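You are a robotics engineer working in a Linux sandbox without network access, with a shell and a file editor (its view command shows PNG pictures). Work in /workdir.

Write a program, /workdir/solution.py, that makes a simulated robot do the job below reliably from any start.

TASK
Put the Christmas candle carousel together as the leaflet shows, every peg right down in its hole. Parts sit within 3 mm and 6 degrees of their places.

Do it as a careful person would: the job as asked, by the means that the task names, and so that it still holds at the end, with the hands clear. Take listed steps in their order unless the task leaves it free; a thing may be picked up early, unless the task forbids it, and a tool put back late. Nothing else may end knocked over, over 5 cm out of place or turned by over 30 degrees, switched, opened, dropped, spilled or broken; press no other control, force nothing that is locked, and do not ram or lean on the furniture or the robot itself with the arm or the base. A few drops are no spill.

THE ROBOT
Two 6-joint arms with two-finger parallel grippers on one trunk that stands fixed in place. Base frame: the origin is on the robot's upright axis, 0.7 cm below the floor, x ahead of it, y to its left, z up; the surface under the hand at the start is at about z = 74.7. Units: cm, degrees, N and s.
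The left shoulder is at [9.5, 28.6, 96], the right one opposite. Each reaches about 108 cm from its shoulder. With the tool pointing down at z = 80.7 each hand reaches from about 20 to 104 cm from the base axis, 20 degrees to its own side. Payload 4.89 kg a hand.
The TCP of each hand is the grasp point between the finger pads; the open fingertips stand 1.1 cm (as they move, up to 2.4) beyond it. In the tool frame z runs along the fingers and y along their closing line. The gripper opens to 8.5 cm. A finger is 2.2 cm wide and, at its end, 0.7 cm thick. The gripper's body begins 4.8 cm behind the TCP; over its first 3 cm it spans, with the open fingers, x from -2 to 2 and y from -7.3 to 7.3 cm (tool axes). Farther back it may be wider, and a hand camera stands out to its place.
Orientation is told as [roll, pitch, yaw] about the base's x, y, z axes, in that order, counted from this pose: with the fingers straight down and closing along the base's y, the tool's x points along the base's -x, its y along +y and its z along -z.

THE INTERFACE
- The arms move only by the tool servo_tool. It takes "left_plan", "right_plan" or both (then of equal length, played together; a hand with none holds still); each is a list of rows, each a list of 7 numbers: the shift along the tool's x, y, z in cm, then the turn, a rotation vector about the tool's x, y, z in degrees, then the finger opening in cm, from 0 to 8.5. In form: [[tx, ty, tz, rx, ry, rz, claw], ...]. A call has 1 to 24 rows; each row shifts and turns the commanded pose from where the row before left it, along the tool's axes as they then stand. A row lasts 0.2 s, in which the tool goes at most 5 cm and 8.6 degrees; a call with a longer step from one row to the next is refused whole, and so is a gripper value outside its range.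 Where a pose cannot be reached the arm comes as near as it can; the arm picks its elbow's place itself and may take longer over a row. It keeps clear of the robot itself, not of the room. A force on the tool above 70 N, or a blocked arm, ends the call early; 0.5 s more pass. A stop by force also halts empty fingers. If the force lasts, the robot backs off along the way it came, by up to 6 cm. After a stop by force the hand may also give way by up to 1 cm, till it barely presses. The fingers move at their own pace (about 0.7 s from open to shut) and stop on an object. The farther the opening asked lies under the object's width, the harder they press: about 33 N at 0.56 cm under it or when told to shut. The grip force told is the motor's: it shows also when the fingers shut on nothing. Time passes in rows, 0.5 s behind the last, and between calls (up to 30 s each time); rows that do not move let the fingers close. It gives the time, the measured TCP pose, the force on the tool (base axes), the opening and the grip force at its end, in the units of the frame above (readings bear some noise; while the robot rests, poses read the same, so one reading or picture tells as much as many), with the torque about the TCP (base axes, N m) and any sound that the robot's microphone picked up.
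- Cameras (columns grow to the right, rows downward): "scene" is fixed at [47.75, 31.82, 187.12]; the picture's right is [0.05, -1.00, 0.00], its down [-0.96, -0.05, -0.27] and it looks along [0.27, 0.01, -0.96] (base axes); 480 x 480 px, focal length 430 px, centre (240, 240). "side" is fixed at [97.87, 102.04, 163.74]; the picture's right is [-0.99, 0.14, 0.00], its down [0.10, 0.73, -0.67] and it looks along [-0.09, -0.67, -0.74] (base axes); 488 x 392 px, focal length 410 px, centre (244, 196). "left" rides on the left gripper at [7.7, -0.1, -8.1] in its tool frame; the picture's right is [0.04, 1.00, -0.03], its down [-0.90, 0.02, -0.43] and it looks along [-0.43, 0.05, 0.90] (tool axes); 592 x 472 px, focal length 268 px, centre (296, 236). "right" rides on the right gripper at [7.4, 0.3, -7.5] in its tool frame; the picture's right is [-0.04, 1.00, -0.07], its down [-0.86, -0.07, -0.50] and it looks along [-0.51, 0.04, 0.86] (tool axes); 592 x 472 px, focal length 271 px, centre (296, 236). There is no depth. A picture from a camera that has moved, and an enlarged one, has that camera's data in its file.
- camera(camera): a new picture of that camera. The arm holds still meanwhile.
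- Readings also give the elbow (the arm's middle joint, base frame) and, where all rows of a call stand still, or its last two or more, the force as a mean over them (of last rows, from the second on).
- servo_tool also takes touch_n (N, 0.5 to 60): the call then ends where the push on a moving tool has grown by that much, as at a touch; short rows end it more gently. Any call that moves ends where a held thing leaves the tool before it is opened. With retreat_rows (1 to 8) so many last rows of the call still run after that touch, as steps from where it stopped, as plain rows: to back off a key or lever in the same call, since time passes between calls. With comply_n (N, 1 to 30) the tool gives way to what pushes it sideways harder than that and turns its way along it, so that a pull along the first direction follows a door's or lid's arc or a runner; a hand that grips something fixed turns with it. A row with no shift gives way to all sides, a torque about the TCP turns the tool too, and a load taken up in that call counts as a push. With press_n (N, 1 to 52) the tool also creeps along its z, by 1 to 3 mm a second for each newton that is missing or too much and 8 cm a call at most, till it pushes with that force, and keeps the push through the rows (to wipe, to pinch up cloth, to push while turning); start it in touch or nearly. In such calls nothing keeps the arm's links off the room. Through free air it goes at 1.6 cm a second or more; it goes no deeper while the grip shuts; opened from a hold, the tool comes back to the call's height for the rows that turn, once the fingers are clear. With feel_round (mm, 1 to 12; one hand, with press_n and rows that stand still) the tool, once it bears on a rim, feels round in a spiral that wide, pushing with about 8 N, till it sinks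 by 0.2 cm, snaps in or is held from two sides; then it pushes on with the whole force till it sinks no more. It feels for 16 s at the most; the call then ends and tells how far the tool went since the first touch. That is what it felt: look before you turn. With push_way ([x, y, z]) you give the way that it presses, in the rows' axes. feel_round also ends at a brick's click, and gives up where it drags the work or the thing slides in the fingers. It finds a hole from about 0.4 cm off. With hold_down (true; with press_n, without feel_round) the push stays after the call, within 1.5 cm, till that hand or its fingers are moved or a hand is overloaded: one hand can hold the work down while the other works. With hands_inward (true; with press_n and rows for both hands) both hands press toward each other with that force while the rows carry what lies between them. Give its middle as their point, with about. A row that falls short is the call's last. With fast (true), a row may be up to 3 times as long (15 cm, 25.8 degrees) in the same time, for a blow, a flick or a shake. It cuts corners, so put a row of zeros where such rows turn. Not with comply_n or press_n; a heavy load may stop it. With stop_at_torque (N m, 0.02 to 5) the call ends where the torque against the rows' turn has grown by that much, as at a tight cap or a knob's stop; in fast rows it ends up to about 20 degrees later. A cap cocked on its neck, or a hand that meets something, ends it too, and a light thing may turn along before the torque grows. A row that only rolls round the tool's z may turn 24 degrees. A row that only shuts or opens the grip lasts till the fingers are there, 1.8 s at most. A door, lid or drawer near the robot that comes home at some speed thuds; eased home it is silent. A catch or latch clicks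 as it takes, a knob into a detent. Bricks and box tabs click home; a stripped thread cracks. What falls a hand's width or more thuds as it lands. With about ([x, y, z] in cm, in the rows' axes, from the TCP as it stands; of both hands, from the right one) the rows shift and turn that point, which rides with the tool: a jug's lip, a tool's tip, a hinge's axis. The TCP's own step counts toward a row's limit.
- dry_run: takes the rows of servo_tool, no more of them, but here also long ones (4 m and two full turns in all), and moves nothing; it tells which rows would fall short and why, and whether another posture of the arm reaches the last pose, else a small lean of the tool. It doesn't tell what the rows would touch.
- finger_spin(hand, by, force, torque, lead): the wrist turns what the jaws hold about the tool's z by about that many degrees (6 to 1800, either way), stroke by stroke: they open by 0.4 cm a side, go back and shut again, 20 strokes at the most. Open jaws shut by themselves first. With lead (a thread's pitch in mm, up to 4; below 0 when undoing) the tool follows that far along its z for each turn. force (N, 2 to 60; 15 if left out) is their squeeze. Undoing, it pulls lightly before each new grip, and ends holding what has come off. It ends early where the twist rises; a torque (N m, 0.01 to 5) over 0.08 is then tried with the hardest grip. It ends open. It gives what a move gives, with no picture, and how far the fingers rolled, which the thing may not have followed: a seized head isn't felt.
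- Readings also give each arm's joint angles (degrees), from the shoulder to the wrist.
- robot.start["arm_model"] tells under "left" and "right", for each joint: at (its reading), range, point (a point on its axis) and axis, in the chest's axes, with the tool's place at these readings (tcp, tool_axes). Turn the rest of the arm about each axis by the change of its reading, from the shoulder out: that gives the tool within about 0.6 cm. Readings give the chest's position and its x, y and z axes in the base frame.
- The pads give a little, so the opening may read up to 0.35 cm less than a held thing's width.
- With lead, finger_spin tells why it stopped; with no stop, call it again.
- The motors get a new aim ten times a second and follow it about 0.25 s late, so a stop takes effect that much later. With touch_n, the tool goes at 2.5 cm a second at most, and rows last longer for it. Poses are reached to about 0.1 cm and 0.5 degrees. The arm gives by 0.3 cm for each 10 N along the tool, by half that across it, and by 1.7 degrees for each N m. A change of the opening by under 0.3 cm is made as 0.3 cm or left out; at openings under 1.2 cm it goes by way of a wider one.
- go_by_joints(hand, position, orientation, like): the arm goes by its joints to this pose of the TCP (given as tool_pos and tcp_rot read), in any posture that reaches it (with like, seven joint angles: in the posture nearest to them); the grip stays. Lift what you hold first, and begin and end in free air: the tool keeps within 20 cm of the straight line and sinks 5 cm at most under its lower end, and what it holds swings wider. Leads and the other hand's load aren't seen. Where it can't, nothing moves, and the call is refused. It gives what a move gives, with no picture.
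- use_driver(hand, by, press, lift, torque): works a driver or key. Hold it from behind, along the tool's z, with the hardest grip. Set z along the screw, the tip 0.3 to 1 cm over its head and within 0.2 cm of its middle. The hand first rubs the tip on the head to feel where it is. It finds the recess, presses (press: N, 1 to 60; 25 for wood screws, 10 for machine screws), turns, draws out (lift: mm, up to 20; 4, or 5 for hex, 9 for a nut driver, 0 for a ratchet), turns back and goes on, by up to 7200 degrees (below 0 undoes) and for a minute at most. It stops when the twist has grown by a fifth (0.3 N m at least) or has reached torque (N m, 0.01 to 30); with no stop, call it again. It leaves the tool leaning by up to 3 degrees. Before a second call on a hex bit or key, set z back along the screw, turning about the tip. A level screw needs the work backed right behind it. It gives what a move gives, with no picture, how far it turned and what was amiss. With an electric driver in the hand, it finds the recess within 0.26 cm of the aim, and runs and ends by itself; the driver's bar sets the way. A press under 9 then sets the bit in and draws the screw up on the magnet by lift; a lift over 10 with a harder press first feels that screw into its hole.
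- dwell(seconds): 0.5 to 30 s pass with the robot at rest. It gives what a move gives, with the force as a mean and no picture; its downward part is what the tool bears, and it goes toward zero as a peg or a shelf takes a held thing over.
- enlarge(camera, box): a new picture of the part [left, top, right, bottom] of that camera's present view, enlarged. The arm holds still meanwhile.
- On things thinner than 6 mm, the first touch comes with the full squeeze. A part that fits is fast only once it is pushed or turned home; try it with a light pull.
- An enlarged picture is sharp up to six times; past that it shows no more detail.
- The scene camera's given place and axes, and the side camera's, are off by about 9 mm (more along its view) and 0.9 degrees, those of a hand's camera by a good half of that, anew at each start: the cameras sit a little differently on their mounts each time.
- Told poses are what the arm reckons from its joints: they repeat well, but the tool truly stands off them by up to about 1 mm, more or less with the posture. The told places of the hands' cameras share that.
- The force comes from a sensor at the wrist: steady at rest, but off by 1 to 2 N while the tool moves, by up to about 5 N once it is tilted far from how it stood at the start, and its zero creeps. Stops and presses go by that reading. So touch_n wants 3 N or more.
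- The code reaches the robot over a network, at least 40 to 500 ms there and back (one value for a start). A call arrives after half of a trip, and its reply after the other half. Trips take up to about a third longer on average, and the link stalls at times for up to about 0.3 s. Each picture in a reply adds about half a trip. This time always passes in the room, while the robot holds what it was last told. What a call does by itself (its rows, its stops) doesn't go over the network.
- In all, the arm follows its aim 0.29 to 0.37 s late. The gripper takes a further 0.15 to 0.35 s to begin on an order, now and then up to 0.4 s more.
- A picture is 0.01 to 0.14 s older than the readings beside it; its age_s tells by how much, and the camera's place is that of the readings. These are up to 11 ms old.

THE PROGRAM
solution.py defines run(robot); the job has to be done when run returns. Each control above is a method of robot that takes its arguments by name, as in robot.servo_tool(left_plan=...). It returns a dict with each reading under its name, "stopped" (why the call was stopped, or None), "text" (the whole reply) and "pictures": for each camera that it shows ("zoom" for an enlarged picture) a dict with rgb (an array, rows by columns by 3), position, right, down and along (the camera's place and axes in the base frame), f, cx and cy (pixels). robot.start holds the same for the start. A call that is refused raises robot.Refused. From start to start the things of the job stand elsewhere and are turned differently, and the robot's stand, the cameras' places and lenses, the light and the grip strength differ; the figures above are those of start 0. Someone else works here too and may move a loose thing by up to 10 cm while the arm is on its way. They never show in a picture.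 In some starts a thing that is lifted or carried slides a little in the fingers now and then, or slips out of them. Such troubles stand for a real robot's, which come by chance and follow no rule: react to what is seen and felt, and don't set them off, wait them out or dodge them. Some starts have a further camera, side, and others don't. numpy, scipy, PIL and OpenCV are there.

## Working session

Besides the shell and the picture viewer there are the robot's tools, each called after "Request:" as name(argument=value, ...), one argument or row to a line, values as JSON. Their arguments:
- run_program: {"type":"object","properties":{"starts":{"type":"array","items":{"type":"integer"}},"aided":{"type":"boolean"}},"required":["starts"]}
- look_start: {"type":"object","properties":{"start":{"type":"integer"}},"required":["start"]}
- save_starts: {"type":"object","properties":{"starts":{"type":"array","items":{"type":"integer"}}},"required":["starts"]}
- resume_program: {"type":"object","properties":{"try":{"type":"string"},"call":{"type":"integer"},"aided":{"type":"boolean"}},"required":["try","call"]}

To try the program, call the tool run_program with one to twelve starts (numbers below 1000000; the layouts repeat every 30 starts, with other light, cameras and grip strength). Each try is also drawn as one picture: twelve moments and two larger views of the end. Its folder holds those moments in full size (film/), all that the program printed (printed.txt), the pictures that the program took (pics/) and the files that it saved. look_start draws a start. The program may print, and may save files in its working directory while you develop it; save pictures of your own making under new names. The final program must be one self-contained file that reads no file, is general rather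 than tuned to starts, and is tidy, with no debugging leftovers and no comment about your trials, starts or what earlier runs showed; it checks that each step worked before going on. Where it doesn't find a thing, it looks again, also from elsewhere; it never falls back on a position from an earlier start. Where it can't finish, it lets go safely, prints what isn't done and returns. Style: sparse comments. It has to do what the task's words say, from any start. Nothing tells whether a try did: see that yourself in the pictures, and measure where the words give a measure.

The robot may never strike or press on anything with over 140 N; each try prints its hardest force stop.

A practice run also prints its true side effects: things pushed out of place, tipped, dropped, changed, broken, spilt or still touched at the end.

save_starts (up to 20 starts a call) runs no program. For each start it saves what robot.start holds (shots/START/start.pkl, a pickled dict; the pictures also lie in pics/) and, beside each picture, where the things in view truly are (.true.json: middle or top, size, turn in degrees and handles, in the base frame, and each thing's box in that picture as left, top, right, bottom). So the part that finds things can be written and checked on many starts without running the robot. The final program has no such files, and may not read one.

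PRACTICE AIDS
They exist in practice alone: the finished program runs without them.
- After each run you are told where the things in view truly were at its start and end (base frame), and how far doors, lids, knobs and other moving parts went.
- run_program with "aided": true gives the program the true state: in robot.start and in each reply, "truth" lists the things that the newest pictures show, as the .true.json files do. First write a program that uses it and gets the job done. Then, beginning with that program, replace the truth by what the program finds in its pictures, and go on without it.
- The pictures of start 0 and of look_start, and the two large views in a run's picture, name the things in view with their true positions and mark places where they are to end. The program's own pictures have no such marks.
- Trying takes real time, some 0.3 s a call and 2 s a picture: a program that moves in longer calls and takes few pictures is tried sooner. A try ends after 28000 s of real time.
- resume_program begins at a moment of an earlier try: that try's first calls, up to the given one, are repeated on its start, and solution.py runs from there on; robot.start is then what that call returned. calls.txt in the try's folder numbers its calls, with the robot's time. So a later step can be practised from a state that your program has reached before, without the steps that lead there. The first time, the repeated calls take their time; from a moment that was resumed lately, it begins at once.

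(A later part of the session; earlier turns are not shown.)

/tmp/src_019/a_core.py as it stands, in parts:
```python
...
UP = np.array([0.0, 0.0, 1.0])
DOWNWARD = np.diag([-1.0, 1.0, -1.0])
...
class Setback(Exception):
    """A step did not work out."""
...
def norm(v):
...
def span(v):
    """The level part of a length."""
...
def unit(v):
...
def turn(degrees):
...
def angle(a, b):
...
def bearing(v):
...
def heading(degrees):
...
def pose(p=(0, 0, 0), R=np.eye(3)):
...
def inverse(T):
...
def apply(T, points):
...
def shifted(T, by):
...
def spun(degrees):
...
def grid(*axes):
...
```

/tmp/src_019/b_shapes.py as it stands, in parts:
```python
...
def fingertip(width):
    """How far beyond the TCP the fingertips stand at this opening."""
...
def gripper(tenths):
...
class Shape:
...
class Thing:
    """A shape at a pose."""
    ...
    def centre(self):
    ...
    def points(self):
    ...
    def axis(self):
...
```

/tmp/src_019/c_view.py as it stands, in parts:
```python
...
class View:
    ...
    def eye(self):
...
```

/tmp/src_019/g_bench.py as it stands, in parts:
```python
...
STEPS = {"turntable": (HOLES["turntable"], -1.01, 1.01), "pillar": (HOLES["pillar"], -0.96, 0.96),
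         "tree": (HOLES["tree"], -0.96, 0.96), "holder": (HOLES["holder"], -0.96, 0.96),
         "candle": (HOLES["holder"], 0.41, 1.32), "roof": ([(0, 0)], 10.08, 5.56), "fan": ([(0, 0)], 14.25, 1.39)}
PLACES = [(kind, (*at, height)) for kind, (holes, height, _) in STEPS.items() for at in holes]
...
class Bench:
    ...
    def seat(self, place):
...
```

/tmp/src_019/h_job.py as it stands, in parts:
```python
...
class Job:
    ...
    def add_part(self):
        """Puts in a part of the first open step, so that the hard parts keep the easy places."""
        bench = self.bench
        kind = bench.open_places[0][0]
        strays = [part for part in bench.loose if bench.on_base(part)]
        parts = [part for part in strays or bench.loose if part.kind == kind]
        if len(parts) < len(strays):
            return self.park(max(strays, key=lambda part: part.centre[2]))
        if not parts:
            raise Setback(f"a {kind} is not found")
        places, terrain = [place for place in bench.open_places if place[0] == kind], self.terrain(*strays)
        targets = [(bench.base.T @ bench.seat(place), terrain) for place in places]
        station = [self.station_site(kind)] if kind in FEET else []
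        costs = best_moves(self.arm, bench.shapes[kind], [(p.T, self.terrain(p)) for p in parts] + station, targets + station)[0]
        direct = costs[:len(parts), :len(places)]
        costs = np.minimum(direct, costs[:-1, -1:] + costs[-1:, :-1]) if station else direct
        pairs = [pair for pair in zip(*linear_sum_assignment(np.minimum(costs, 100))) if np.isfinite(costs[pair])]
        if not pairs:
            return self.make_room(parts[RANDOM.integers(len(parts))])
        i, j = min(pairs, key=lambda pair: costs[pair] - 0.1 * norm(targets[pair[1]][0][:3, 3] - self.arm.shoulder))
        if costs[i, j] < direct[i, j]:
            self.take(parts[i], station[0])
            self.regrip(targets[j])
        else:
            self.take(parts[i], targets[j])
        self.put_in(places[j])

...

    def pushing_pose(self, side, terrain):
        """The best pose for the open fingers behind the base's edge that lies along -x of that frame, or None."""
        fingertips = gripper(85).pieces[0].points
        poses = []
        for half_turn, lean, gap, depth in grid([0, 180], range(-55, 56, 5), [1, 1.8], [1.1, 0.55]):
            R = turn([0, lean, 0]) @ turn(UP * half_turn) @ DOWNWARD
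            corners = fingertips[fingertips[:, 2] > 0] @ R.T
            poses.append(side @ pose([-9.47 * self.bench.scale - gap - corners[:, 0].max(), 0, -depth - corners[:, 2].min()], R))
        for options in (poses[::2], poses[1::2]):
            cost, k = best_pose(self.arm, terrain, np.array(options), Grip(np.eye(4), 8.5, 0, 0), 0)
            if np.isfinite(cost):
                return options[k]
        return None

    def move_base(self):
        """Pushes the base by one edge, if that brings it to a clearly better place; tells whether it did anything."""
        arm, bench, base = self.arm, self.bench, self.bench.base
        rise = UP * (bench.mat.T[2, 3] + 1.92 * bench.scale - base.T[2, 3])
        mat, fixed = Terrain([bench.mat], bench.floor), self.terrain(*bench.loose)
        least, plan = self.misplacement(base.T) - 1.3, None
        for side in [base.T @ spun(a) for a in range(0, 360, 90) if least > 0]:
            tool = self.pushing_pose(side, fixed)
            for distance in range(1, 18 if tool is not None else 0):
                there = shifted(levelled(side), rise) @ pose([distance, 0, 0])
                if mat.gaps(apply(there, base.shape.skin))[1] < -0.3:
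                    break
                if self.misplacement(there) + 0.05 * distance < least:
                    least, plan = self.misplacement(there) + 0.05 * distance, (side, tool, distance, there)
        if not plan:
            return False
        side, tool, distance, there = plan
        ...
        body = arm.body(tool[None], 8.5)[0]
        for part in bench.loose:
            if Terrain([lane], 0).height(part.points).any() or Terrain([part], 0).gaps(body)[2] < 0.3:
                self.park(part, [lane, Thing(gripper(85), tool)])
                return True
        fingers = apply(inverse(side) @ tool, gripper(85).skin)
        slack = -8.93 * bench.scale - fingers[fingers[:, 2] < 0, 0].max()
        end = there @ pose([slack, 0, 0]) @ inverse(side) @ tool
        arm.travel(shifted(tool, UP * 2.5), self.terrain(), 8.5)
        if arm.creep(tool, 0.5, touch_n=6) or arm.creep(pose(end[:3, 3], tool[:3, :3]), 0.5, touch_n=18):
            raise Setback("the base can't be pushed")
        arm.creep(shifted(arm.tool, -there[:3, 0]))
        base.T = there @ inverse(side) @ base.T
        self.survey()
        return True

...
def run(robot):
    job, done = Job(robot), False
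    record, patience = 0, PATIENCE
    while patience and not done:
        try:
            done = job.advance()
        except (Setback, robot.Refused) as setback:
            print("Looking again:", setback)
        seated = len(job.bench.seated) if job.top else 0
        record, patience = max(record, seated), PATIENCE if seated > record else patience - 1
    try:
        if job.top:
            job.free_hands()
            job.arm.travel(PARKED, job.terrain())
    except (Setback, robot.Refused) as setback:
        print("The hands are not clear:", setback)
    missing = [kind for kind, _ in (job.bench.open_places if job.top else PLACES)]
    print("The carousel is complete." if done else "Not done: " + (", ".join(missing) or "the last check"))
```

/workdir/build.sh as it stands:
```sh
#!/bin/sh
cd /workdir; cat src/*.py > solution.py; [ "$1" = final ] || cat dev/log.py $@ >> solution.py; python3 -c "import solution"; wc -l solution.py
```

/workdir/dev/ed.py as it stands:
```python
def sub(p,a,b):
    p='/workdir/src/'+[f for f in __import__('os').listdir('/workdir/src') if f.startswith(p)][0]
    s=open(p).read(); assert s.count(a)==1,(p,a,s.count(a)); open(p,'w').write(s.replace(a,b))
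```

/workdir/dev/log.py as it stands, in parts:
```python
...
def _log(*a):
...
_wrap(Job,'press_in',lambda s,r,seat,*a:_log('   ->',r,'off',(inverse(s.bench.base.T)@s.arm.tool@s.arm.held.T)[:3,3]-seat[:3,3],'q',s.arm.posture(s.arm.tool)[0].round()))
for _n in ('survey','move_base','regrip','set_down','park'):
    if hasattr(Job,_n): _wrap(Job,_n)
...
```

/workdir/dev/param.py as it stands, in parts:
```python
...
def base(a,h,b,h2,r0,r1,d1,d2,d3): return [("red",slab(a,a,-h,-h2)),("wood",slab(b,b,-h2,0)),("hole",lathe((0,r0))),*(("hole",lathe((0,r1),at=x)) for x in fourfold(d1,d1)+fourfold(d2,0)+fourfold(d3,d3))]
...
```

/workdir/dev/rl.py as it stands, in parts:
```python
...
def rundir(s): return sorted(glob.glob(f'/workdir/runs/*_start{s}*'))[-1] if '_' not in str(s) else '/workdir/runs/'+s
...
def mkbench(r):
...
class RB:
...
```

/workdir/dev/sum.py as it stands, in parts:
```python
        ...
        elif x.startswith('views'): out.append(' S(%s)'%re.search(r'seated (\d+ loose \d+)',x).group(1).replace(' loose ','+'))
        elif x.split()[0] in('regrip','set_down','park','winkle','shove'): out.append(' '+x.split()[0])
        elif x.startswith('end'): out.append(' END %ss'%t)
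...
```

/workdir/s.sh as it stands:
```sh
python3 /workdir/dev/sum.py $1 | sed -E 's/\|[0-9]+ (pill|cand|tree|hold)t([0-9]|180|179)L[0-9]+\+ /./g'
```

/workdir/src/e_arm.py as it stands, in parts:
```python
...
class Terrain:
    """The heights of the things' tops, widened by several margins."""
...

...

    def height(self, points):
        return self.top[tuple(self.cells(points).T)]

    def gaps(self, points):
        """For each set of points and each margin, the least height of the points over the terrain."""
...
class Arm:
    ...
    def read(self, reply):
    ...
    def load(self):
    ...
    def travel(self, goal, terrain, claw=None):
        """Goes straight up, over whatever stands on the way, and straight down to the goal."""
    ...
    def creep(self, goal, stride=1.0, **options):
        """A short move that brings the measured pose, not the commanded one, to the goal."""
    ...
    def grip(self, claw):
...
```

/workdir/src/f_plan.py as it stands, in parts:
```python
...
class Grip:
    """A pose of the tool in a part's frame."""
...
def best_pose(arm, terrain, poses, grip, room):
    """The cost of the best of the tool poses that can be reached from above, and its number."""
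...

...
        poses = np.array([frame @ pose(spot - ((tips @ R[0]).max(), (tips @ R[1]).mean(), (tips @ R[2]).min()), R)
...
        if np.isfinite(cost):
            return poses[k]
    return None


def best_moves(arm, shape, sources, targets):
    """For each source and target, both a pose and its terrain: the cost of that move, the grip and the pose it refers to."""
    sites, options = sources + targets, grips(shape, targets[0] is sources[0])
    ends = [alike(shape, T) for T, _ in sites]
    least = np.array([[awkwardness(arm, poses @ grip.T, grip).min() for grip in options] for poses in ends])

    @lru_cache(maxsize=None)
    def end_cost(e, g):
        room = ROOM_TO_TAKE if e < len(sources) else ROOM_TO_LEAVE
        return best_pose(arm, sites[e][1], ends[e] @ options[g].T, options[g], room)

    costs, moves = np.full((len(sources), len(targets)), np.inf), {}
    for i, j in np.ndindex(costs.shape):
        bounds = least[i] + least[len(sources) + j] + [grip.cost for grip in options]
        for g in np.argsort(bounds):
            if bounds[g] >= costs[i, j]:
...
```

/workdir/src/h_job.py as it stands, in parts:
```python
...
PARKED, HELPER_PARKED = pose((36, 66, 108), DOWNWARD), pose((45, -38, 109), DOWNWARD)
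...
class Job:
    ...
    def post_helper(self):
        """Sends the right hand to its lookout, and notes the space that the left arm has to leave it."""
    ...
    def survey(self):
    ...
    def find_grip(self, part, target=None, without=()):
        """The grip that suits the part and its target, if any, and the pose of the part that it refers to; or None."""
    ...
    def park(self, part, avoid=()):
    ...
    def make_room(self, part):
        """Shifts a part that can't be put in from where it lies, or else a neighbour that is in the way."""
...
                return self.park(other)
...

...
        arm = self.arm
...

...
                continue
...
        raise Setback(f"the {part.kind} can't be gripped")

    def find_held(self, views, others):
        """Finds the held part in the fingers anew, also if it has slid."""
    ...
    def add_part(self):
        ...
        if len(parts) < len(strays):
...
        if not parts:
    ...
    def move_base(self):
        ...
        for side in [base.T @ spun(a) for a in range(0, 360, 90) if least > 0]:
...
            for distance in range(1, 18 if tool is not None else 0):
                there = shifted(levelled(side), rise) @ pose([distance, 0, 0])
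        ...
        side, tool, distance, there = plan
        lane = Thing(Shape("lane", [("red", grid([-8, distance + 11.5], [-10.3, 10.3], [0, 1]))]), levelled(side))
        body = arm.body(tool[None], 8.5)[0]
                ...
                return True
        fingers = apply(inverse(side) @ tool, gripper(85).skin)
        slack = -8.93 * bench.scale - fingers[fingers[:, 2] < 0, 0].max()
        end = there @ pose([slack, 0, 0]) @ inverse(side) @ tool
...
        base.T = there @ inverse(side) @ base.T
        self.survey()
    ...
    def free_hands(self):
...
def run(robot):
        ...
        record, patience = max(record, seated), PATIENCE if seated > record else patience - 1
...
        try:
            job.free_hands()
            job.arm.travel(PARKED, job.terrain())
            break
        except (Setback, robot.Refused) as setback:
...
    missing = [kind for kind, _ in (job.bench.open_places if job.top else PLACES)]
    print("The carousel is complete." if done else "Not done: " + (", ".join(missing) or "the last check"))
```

View /workdir/runs/019_start179/film.png

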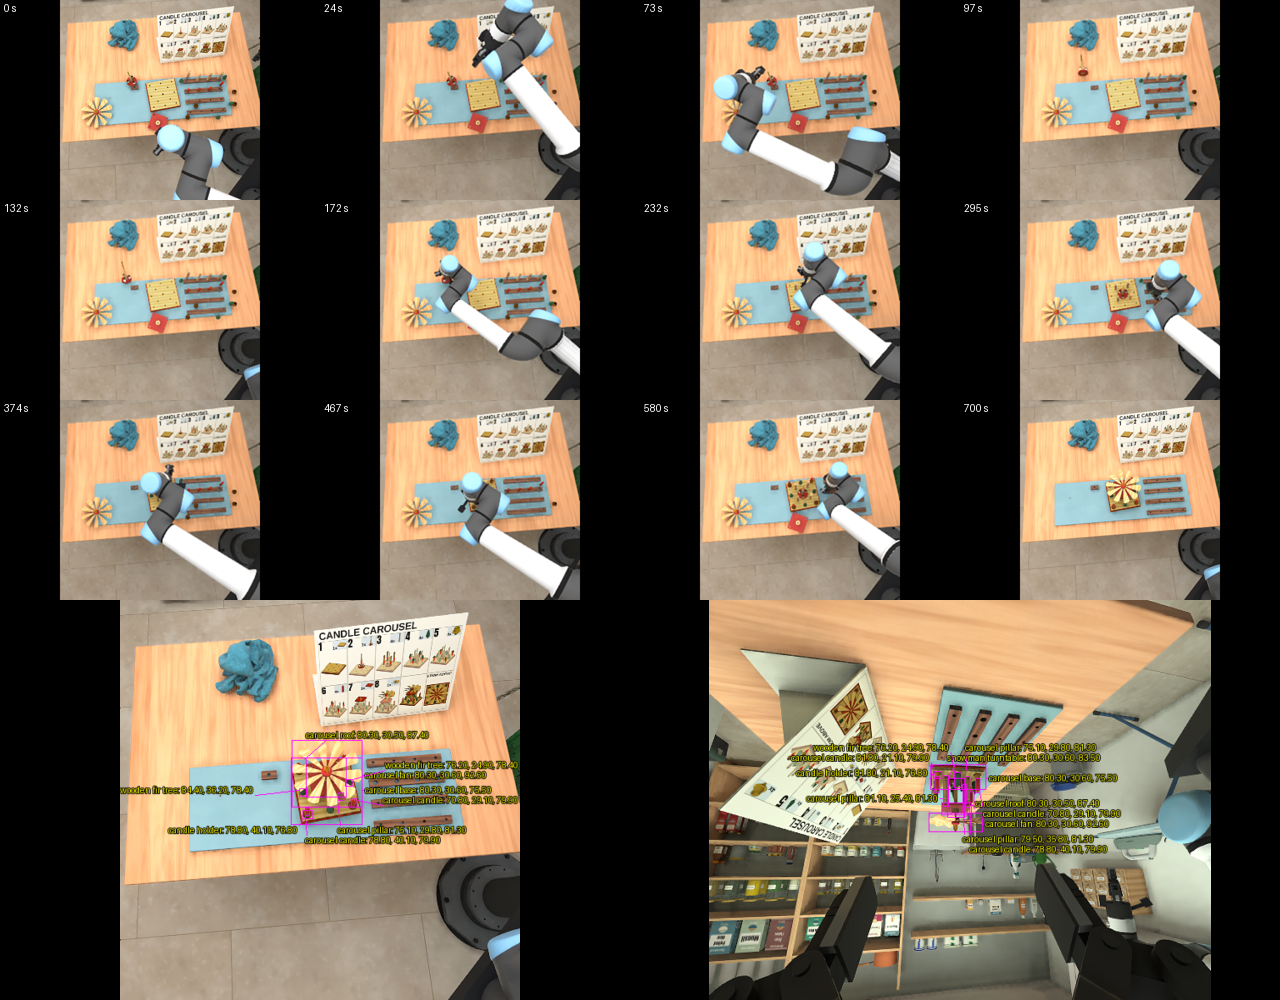

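```bash
cd /workdir && grep -c "def shove" src/h_job.py; cp -r src /tmp/src_019 && python3 - <<'E'
import sys; sys.path.insert(0,'dev')
from ed import sub
sub('e','''    def height(self, points):
''','''    def swept(self, step):
        """The terrain that something meets on a level step of that size."""
        swept = Terrain([], 0)
        for shift in np.linspace(0, step[:2] / self.CELL, int(span(step) * 2) + 2).round().astype(int):
            swept.top = np.maximum(swept.top, np.roll(self.top, -shift, (0, 1)))
        return swept

    def height(self, points):
''')
sub('h','''    def pushing_pose(self, side, terrain):
        """The best pose for the open fingers behind the base's edge that lies along -x of that frame, or None."""
        fingertips = gripper(85).pieces[0].points
        poses = []
        for half_turn, lean, gap, depth in grid([0, 180], range(-55, 56, 5), [1, 1.8], [1.1, 0.55]):
            R = turn([0, lean, 0]) @ turn(UP * half_turn) @ DOWNWARD
            corners = fingertips[fingertips[:, 2] > 0] @ R.T
            poses.append(side @ pose([-9.47 * self.bench.scale - gap - corners[:, 0].max(), 0, -depth - corners[:, 2].min()], R))
        for options in (poses[::2], poses[1::2]):
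            cost, k = best_pose(self.arm, terrain, np.array(options), Grip(np.eye(4), 8.5, 0, 0), 0)
            if np.isfinite(cost):
                return options[k]
        return None

''','')
sub('h','''            tool = self.pushing_pose(side, fixed)
''','''            spots = [grid(-9.47 * bench.scale - np.array([1, 1.8]), [0], [-depth]) for depth in (1.1, 0.55)]
            tool = pushing_pose(arm, fixed, side, spots, 8.5, 0)
''')
sub('f','''def best_moves(''','''def pushing_pose(arm, terrain, frame, choices, width, yaw):
    """The best pose for a push along the frame's x, with the fingertips behind a spot of the first choice that serves."""
    tips = np.vstack([piece.points[1::2] for piece in gripper(round(width * 10)).pieces[:2]])
    attitudes = [turn(UP * a) @ turn([0, lean, 0]) @ DOWNWARD for a, lean in grid([yaw, yaw + 180], range(-55, 56, 5))]
    for spots in choices:
        poses = np.array([frame @ pose(spot - ((tips @ R[0]).max(), 0, (tips @ R[2]).min()), R)
                          for R in attitudes for spot in spots])
        cost, k = best_pose(arm, terrain, poses, Grip(np.eye(4), width, 0, 0), 0)
        if np.isfinite(cost):
            return poses[k]
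    return None


def best_moves(''')
sub('f',"(tips @ R[0]).max(), 0, (tips @ R[2]).min()","(tips @ R[0]).max(), (tips @ R[1]).mean(), (tips @ R[2]).min()")
sub('h','''        near = sorted(self.bench.loose, key=lambda other: norm(other.points - part.centre).min())
        for other in [part] + (near[:4] if self.find_grip(part, without=near[:4]) else []):
            if self.find_grip(other):
                return self.park(other)
        raise Setback(f"the {part.kind} can't be gripped")
''','''        if self.find_grip(part):
            return self.park(part)
        near = sorted(self.bench.loose, key=lambda other: norm(other.points - part.centre).min())[:4]
        if self.find_grip(part, without=near):
            for other in filter(self.find_grip, near):
                return self.park(other)
        self.shove(part)

    def push(self, tool, width, step, force):
        """Sets the fingers down at that pose and pushes through the step."""
        arm = self.arm
        arm.travel(shifted(tool, UP * 2.5), self.terrain(), width)
        if arm.creep(tool, 0.5, touch_n=6) or arm.creep(shifted(tool, step), 0.5, touch_n=force):
            raise Setback("the push met resistance")
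        arm.creep(shifted(arm.tool, -unit(step * [1, 1, 0])))

    def shove(self, part):
        """Pushes a part out of a tight place, along the racks or the base's edges, till it can be gripped."""
        bench, terrain = self.bench, self.terrain(part)
        core = apply(part.T, np.outer(np.linspace(0.1, 0.9, 12) * part.shape.height, UP))
        ways = [bearing(thing.T[:3, 0]) + a for thing in (bench.mat, bench.base) for a in range(0, 360, 90)]
        for distance, way in grid(range(3, 24, 2), ways):
            ahead, lane = heading(way), terrain.swept(heading(way) * distance)
            if (lane.height(core) > core[:, 2]).any():
                continue
            frame = pose(core[np.argmin(core @ ahead)]) @ spun(way)
            rear, _, foot = apply(inverse(frame), part.points).min(0)
            spots = [grid([rear - 1.3], [-aside, aside], [foot + 0.3]) for aside in (0.1, 0.5, 0.8, 1.1)]
            tool = pushing_pose(self.arm, lane, frame, spots, 0, 90)
            there = Thing(part.shape, shifted(part.T, ahead * (distance - 1.5)))
            if tool is not None and self.find_grip(there, without=[part]):
                self.push(tool, 0, ahead * (distance + 1), 10)
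                return self.survey()
        raise Setback(f"the {part.kind} can't be gripped")
''')
sub('h','''        arm.travel(shifted(tool, UP * 2.5), self.terrain(), 8.5)
        if arm.creep(tool, 0.5, touch_n=6) or arm.creep(pose(end[:3, 3], tool[:3, :3]), 0.5, touch_n=18):
            raise Setback("the base can't be pushed")
        arm.creep(shifted(arm.tool, -there[:3, 0]))
''','''        self.push(tool, 8.5, end[:3, 3] - tool[:3, 3], 18)
''')
sub('h','return self.park(max(strays, key=lambda part: part.centre[2]))','return self.make_room(max(strays, key=lambda part: part.centre[2]))')
sub('h','''    try:
        if job.top:
            job.free_hands()
            job.arm.travel(PARKED, job.terrain())
    except (Setback, robot.Refused) as setback:
        print("The hands are not clear:", setback)
''','''    for _ in range(3 if job.top else 0):
        try:
            job.free_hands()
            job.arm.travel(PARKED, job.terrain())
            break
        except (Setback, robot.Refused) as setback:
            print("The hands are not clear yet:", setback)
''')
E
cat > dev/t10.py <<'E'
from rl import *
d=rundir(179); rb=RB(d); R=np.random.default_rng(int(sys.argv[1]))
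for n in range(int(sys.argv[2])):
    l=R.choice([0,1,2,3,8,9,10,13,14,15,16,20,22,24,27]); kind=['pillar','candle'][n%2]
    j=Job(rb); b=j.bench=mkbench(pickle.load(open(f'/workdir/dev/lay{l}.pkl','rb')))
    def go(T): j.helper.tool=T
    j.helper.go=go; j.post_helper()
    for k in STEPS:
        b.loose=[p for p in b.loose if p.kind!=k]
        for p in PLACES:
            if p[0]==k: b.seated[p]=b.seat(p)
        if k==kind: break
    sh=b.shapes[kind]; r=sh.points[:,0].max(); y=R.choice([-6.72,0,6.72],p=[.5,.4,.1])*b.scale; off=R.choice([-1,1,0.3]); a=R.uniform(-6,6)*(abs(off)<1)+180*R.integers(2)
    x=R.uniform(-34,-19); part=Thing(sh,b.mat.T@pose([x,y+off*(2.0*b.scale-r),r])@spun(a)@pose(R=turn([0,90,0]))@pose(-sh.centre)); b.loose.append(part)
    out=[]; j.park=lambda p:out.append('park '+p.kind+('*' if p is part else '')); j.survey=lambda:None
    j.push=lambda tool,w,step,f:out.append('push %s tip %s tilt %.0f'%((step@b.mat.T[:3,:3]).round(1),(apply(inverse(b.mat.T)@tool,UP*fingertip(0))-[x,y,0]).round(2),angle(tool[:3,2],-UP)))
    t0=time.time()
    try: j.make_room(part)
    except Setback as e: out.append(str(e))
    print(l,kind,'x %.0f y %.0f off %.1f'%(x,y,off),*out,'%.0fs'%(time.time()-t0))
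E
python3 dev/t10.py 0 24
```

```text
0
22 pillar x -22 y -7 off 1.0 the pillar can't be gripped 4s
0 candle x -26 y 7 off 1.0 push [14.  0.  0.] tip [-5.28  1.28  1.01] tilt 40 25s
14 pillar x -33 y 0 off 0.3 the pillar can't be gripped 4s
22 candle x -26 y 0 off 0.3 push [-16.   0.  -0.] tip [5.29 0.71 1.01] tilt 40 34s
1 pillar x -24 y -7 off -1.0 push [10. -0. -0.] tip [-8.12 -0.47  0.3 ] tilt 0 22s
1 candle x -19 y 0 off -1.0 push [-24.   0.   0.] tip [ 5.23 -1.26  1.08] tilt 45 37s
22 pillar x -28 y 0 off 0.3 the pillar can't be gripped 4s
16 candle x -29 y -6 off 1.0 push [-10.  -0.  -0.] tip [5.05 1.18 0.93] tilt 35 19s
10 pillar x -25 y 0 off 1.0 push [12. -0.  0.] tip [-7.86  0.41  0.3 ] tilt 0 18s
9 candle x -28 y -7 off 0.3 push [-12.  -0.   0.] tip [5.08 0.4  0.76] tilt 25 24s
8 pillar x -22 y -6 off 0.3 the pillar can't be gripped 5s
1 candle x -33 y 0 off -1.0 push [-8.  0.  0.] tip [ 5.23 -1.26  1.01] tilt 40 16s
16 pillar x -31 y -6 off 1.0 push [-12.  -0.  -0.] tip [7.77 1.1  0.93] tilt 35 23s
20 candle x -33 y -7 off 1.0 push [-10.  -0.   0.] tip [5.25 0.26 0.3 ] tilt 0 23s
15 pillar x -20 y -7 off 1.0 push [6. 0. 0.] tip [-8.03  1.15  1.01] tilt 40 11s
2 candle x -20 y -7 off 1.0 push [ 8. -0.  0.] tip [-5.22  1.25  1.01] tilt 40 15s
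10 pillar x -25 y 7 off 1.0 the pillar can't be gripped 4s
10 candle x -23 y 7 off 1.0 push [10. -0.  0.] tip [-5.09  1.2   0.93] tilt 35 19s
10 pillar x -23 y 0 off 1.0 push [10. -0.  0.] tip [-7.86  0.41  0.3 ] tilt 0 16s
10 candle x -23 y 0 off 0.3 push [12. -0.  0.] tip [-5.1   0.49  0.93] tilt 35 25s
27 pillar x -19 y 7 off 0.3 the pillar can't be gripped 4s
22 candle x -21 y 7 off 1.0 push [10. -0.  0.] tip [-5.29  1.28  1.01] tilt 40 21s
9 pillar x -20 y -7 off 0.3 the pillar can't be gripped 4s
22 candle x -20 y -7 off 1.0 push [-24.   0.  -0.] tip [5.29 0.28 0.3 ] tilt 0 31s
```

```bash
cd /workdir && python3 - <<'E'
import sys,re; sys.path.insert(0,'dev')
from ed import sub
s=open('src/h_job.py').read(); a=s.index('    def shove('); b=s.index('    def find_held(')
sub('h',s[a:b],'''    def shove(self, part, without):
        """Pushes a part out of a tight place, along the racks or the base's edges; tells whether there was a way."""
        bench, terrain = self.bench, self.terrain(*without)
        core = apply(part.T, np.outer(np.linspace(0.1, 0.9, 12) * part.shape.height, UP))
        ways = [bearing(thing.T[:3, 0]) + a for thing in (bench.mat, bench.base) for a in range(0, 360, 90)]
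        for distance, way in grid(range(3, 24, 2), ways):
            ahead = heading(way)
            lane = np.vstack(np.linspace(core, core + ahead * distance, 12))
            if (terrain.height(lane) > lane[:, 2]).any():
                continue
            frame = pose(core[np.argmin(core @ ahead)]) @ spun(way)
            rear, _, foot = apply(inverse(frame), part.points).min(0)
            spots = grid([rear - 1.3], np.linspace(-1, 1, 11), [foot + 0.3])
            tool = pushing_pose(self.arm, terrain.swept(ahead * distance), frame, [spots], 0, 90)
            there = Thing(part.shape, shifted(part.T, ahead * (distance - 1.5)))
            if tool is not None and self.find_grip(there, without=without):
                self.push(tool, 0, ahead * (distance + 1), 10)
                self.survey()
                return True
        return False

''')
sub('h','''        self.shove(part)
''','''        lying = [other for other in self.bench.loose if abs(other.axis[2]) < 0.85]
        if not self.shove(part, [part]) and not self.shove(part, [part] + lying):
            raise Setback(f"the {part.kind} can't be gripped")
''')
E
cat >> dev/t10.py <<'E'
    if 'gripped' in out[0]: print('    ',[(p.kind[:4],*apply(inverse(b.mat.T),p.centre)[:2].round().tolist(),round(angle(p.axis,UP))) for p in b.loose if abs(apply(inverse(b.mat.T),p.centre)[1]-y)<5 and p.kind not in('fan','roof')],apply(inverse(b.mat.T),b.base.centre).round())
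E
python3 dev/t10.py 0 24
```

```text
22 pillar x -22 y -7 off 1.0 the pillar can't be gripped 5s
     [('cand', -38.0, -3.0, 1), ('cand', -24.0, -3.0, 1), ('cand', -17.0, -6.0, 2), ('hold', -42.0, -10.0, 2), ('pill', -22.0, -6.0, 90)] [-2. -3.  1.]
0 candle x -26 y 7 off 1.0 push [14.  0.  0.] tip [-5.28  0.38  0.85] tilt 30 34s
14 pillar x -33 y 0 off 0.3 the pillar can't be gripped 4s
     [('tree', -40.0, -4.0, 1), ('tree', -44.0, 3.0, 1), ('cand', -36.0, -3.0, 2), ('cand', -23.0, -3.0, 2), ('cand', -29.0, -1.0, 1), ('cand', -17.0, -1.0, 2), ('pill', -33.0, 0.0, 90)] [ 1. -1.  1.]
22 candle x -26 y 0 off 0.3 push [-16.   0.  -0.] tip [5.29 0.41 0.85] tilt 30 42s
1 pillar x -24 y -7 off -1.0 push [10. -0. -0.] tip [-8.12 -0.47  0.3 ] tilt 0 27s
1 candle x -19 y 0 off -1.0 push [-24.   0.   0.] tip [ 5.23 -0.36  0.76] tilt 25 44s
22 pillar x -28 y 0 off 0.3 the pillar can't be gripped 23s
     [('tree', -28.0, -1.0, 64), ('cand', -38.0, -3.0, 1), ('cand', -24.0, -3.0, 1), ('cand', -29.0, -1.0, 1), ('hold', -42.0, -1.0, 1), ('pill', -28.0, 0.0, 90)] [-2. -3.  1.]
16 candle x -29 y -6 off 1.0 push [-10.  -0.  -0.] tip [5.05 0.48 0.93] tilt 35 23s
10 pillar x -25 y 0 off 1.0 push [12. -0.  0.] tip [-7.86  0.21  0.3 ] tilt 0 22s
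9 candle x -28 y -7 off 0.3 push [-12.  -0.   0.] tip [ 5.08 -0.7   0.93] tilt 35 33s
8 pillar x -22 y -6 off 0.3 the pillar can't be gripped 8s
     [('cand', -16.0, -5.0, 1), ('cand', -35.0, -3.0, 2), ('cand', -29.0, -3.0, 1), ('hold', -43.0, -5.0, 49), ('pill', -22.0, -6.0, 90)] [-0. -4.  1.]
1 candle x -33 y 0 off -1.0 push [-8.  0.  0.] tip [ 5.23 -0.36  0.85] tilt 30 20s
16 pillar x -31 y -6 off 1.0 push [-12.  -0.  -0.] tip [7.77 0.4  0.93] tilt 35 29s
20 candle x -33 y -7 off 1.0 push [-10.  -0.   0.] tip [5.25 0.36 0.3 ] tilt 0 25s
15 pillar x -20 y -7 off 1.0 push [6. 0. 0.] tip [-8.03  0.45  0.85] tilt 30 13s
2 candle x -20 y -7 off 1.0 push [ 8. -0.  0.] tip [-5.22  0.35  0.85] tilt 30 20s
10 pillar x -25 y 7 off 1.0 the pillar can't be gripped 5s
     [('tree', -36.0, 8.0, 1), ('hold', -30.0, 7.0, 1), ('pill', -25.0, 8.0, 90)] [ -1. -16.   1.]
10 candle x -23 y 7 off 1.0 push [10. -0.  0.] tip [-5.09  0.5   0.93] tilt 35 23s
10 pillar x -23 y 0 off 1.0 push [10. -0.  0.] tip [-7.86  0.21  0.3 ] tilt 0 19s
10 candle x -23 y 0 off 0.3 push [12. -0.  0.] tip [-5.1   0.59  0.93] tilt 35 32s
27 pillar x -19 y 7 off 0.3 the pillar can't be gripped 4s
     [('tree', -17.0, 8.0, 1), ('hold', -10.0, 10.0, 1), ('hold', -5.0, 11.0, 1), ('hold', -0.0, 9.0, 1), ('pill', -19.0, 7.0, 90)] [-0. -4.  1.]
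22 candle x -21 y 7 off 1.0 push [10. -0.  0.] tip [-5.29  0.38  0.85] tilt 30 26s
9 pillar x -20 y -7 off 0.3 the pillar can't be gripped 5s
     [('cand', -35.0, -3.0, 2), ('cand', -22.0, -3.0, 1), ('cand', -29.0, -3.0, 2), ('cand', -16.0, -6.0, 1), ('hold', -46.0, -11.0, 1), ('hold', -12.0, -6.0, 2), ('pill', -20.0, -6.0, 90)] [  3. -12.   1.]
22 candle x -20 y -7 off 1.0 push [-24.   0.  -0.] tip [5.29 0.38 0.3 ] tilt 0 35s
```

```bash
cd /workdir && python3 - <<'E'
import sys,re; sys.path.insert(0,'dev')
from ed import sub
sub('f',"turn(UP * a) @ turn([0, lean, 0]) @ DOWNWARD for a","turn([0, lean, 0]) @ turn(UP * a) @ DOWNWARD for a")
s=open('src/h_job.py').read(); a=s.index('        lying = [other'); b=s.index('    def shove(')
sub('h',s[a:b],'''        if not self.shove(part, [part]) and not self.shove(part, self.bench.loose):
            raise Setback(f"the {part.kind} can't be gripped")

    def push(self, thing, tool, width, step):
        """Pushes the thing through the step from that pose, or else clears a part out of the way."""
        arm, ahead = self.arm, unit(step * [1, 1, 0])
        corners = apply(spun(bearing(step)), grid([1, span(step) + 0.5], [-0.7, 0.7], [0]))
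        lane = Thing(Shape("lane", [("grey", np.vstack(thing.points + corners[:, None]))]))
        body = np.vstack(arm.body(np.linspace(tool, shifted(tool, step), 8), width))
        for part in [part for part in self.bench.loose if part is not thing]:
            if Terrain([lane], 0).height(part.points).any() or Terrain([part], 0).gaps(body)[1] < 0.12:
                return self.park(part, [lane, Thing(gripper(85), tool)])
        arm.travel(shifted(tool, UP * 2.5), self.terrain(), width)
        if arm.creep(tool, 0.5, touch_n=6) or arm.creep(shifted(tool, step), 0.5, touch_n=18):
            raise Setback(f"the {thing.kind} can't be pushed on")
        arm.creep(shifted(arm.tool, -ahead))
        thing.T = shifted(thing.T, step - 1.5 * ahead)
        self.survey()

''')
sub('h','''                self.push(tool, 0, ahead * (distance + 1), 10)
                self.survey()
''','''                self.push(part, tool, 0, ahead * (distance + 1))
''')
s=open('src/h_job.py').read(); a=s.index('        lane = Thing(Shape("lane", [("red"'); b=s.index('        fingers = apply(inverse(side)')
sub('h',s[a:b],'')
sub('h','''        self.push(tool, 8.5, end[:3, 3] - tool[:3, 3], 18)
        base.T = there @ inverse(side) @ base.T
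        self.survey()
''','''        self.push(base, tool, 8.5, end[:3, 3] - tool[:3, 3])
''')
s=open('dev/t10.py').read()
s=s.replace("j.park=lambda p:","j.park=lambda p,a=0:").replace("j.push=lambda tool,w,step,f:out.append(","j.arm.travel=j.arm.creep=lambda *a,**k:None; push=j.push\n    j.push=lambda th,tool,w,step:push(th,tool,w,step) or out.append(")
open('dev/t10.py','w').write(s)
s=open('dev/log.py').read().replace("'set_down','park')","'set_down','park','shove','push')"); open('dev/log.py','w').write(s)
s=open('dev/sum.py').read().replace("'winkle'","'push','DROP'"); open('dev/sum.py','w').write(s)
E
python3 dev/t10.py 0 24; cat dev/x_first.py dev/x_order.py build.sh
```

```text
22 pillar x -22 y -7 off 1.0 park candle push [ 6. -0.  0.] tip [-8.22  0.29  0.42] tilt 10 14s
0 candle x -26 y 7 off 1.0 push [14.  0.  0.] tip [-5.28  0.38  0.3 ] tilt 0 25s
14 pillar x -33 y 0 off 0.3 park tree push [-6.  0. -0.] tip [ 7.99 -0.13  0.3 ] tilt 0 15s
22 candle x -26 y 0 off 0.3 push [-16.   0.  -0.] tip [ 5.29 -0.19  0.3 ] tilt 0 41s
1 pillar x -24 y -7 off -1.0 push [10. -0. -0.] tip [-8.12 -0.47  0.3 ] tilt 0 25s
1 candle x -19 y 0 off -1.0 push [-24.   0.   0.] tip [ 5.23 -0.36  0.3 ] tilt 0 41s
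22 pillar x -28 y 0 off 0.3 park tree push [-12.   0.  -0.] tip [ 8.23 -0.26  0.3 ] tilt 0 33s
16 candle x -29 y -6 off 1.0 push [-10.  -0.  -0.] tip [5.05 0.28 0.3 ] tilt 0 18s
10 pillar x -25 y 0 off 1.0 push [12. -0.  0.] tip [-7.86  0.21  0.3 ] tilt 0 21s
9 candle x -28 y -7 off 0.3 push [-12.  -0.   0.] tip [ 5.08 -0.1   0.3 ] tilt 0 23s
8 pillar x -22 y -6 off 0.3 park candle push [ 8. -0. -0.] tip [-7.79 -0.16  0.3 ] tilt 0 20s
1 candle x -33 y 0 off -1.0 push [-8.  0.  0.] tip [ 5.23 -0.36  0.3 ] tilt 0 19s
16 pillar x -31 y -6 off 1.0 park candle push [-12.  -0.  -0.] tip [7.77 0.2  0.3 ] tilt 0 26s
20 candle x -33 y -7 off 1.0 push [-10.  -0.   0.] tip [5.25 0.36 0.3 ] tilt 0 22s
15 pillar x -20 y -7 off 1.0 park candle push [6. 0. 0.] tip [-8.03  0.25  0.3 ] tilt 0 9s
2 candle x -20 y -7 off 1.0 push [ 8. -0.  0.] tip [-5.22  0.35  0.3 ] tilt 0 16s
10 pillar x -25 y 7 off 1.0 park tree push [10. -0.  0.] tip [-7.86  0.21  0.3 ] tilt 0 16s
10 candle x -23 y 7 off 1.0 push [10. -0.  0.] tip [-5.09  0.3   0.3 ] tilt 0 15s
10 pillar x -23 y 0 off 1.0 push [10. -0.  0.] tip [-7.86  0.21  0.3 ] tilt 0 16s
10 candle x -23 y 0 off 0.3 push [12. -0.  0.] tip [-5.1  -0.01  0.3 ] tilt 0 21s
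27 pillar x -19 y 7 off 0.3 park tree push [ 4.  0. -0.] tip [-8.21 -0.11  0.3 ] tilt 0 5s
22 candle x -21 y 7 off 1.0 push [10. -0.  0.] tip [-5.29  0.38  0.3 ] tilt 0 20s
9 pillar x -20 y -7 off 0.3 park candle push [ 6.  0. -0.] tip [-7.81 -0.18  0.3 ] tilt 0 12s
22 candle x -20 y -7 off 1.0 push [-24.   0.  -0.] tip [5.29 0.38 0.3 ] tilt 0 29s

def _adv(self):
    self.get_acquainted(); b=self.bench
    keep=[p for p in b.loose if angle(p.axis,UP)>58 and p.kind!='pillar']
    for p in keep:
        place=[q for q in b.open_places if q[0]==p.kind][0]
        self.take(p,self.station_site(p.kind)); self.regrip((b.base.T@b.seat(place),self.terrain())); self.put_in(place)
    return True
Job.advance=_adv; PATIENCE=1

PLACES[:]=[p for k in ORDER for p in PLACES if p[0]==k]
PATIENCE=2
#!/bin/sh
cd /workdir; cat src/*.py > solution.py; [ "$1" = final ] || cat dev/log.py $@ >> solution.py; python3 -c "import solution"; wc -l solution.py
```

```bash
cd /workdir && python3 - <<'E'
import sys,re; sys.path.insert(0,'dev')
from ed import sub
sub('h','''    def push(self, thing, tool, width, step):
        """Pushes the thing through the step from that pose, or else clears a part out of the way."""
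        arm, ahead = self.arm, unit(step * [1, 1, 0])
''','''    def push(self, thing, goal, tool, width, slack):
        """Pushes the thing to its goal from a pose that is slack behind it, or else clears a part out of the way."""
        arm, ahead = self.arm, heading(bearing((goal - thing.T)[:3, 3]))
        step = (goal @ inverse(thing.T) @ tool - tool)[:3, 3] + ahead * slack
''')
sub('h',"thing.T = shifted(thing.T, step - 1.5 * ahead)","thing.T = goal")
sub('h',"self.push(part, tool, 0, ahead * (distance + 1))","self.push(part, shifted(part.T, ahead * distance), tool, 0, 1)")
sub('h','''        end = there @ pose([slack, 0, 0]) @ inverse(side) @ tool
        self.push(base, tool, 8.5, end[:3, 3] - tool[:3, 3])
''','''        self.push(base, there @ inverse(side) @ base.T, tool, 8.5, slack)
''')
E
cat > dev/x_drop.py <<'E'

_rng=np.random.default_rng(); _take=Job.take; _left=dict(QUOTA)
def _tk(self,part,target=None):
    _take(self,part,target)
    if not self.helper.held and target and _left.get(part.kind,0)>0 and angle(part.axis,UP)%170<10 and _rng.random()<CHANCE:
        _left[part.kind]-=1; a=self.arm; _log('DROP'); h=_rng.uniform(2,6)
        a.go(shifted(a.aim,UP*h+np.r_[_rng.uniform(-.9,.9,2),0])@pose(R=turn(_rng.uniform(-4,4,3)))); a.held=None; a.grip(a.width+1)
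        raise Setback('test drop')
Job.take=_tk
E
echo "QUOTA=dict(pillar=2,candle=2); CHANCE=.8" > /tmp/q.py; ./build.sh /tmp/q.py dev/x_drop.py
```

```text
1723 solution.py
```

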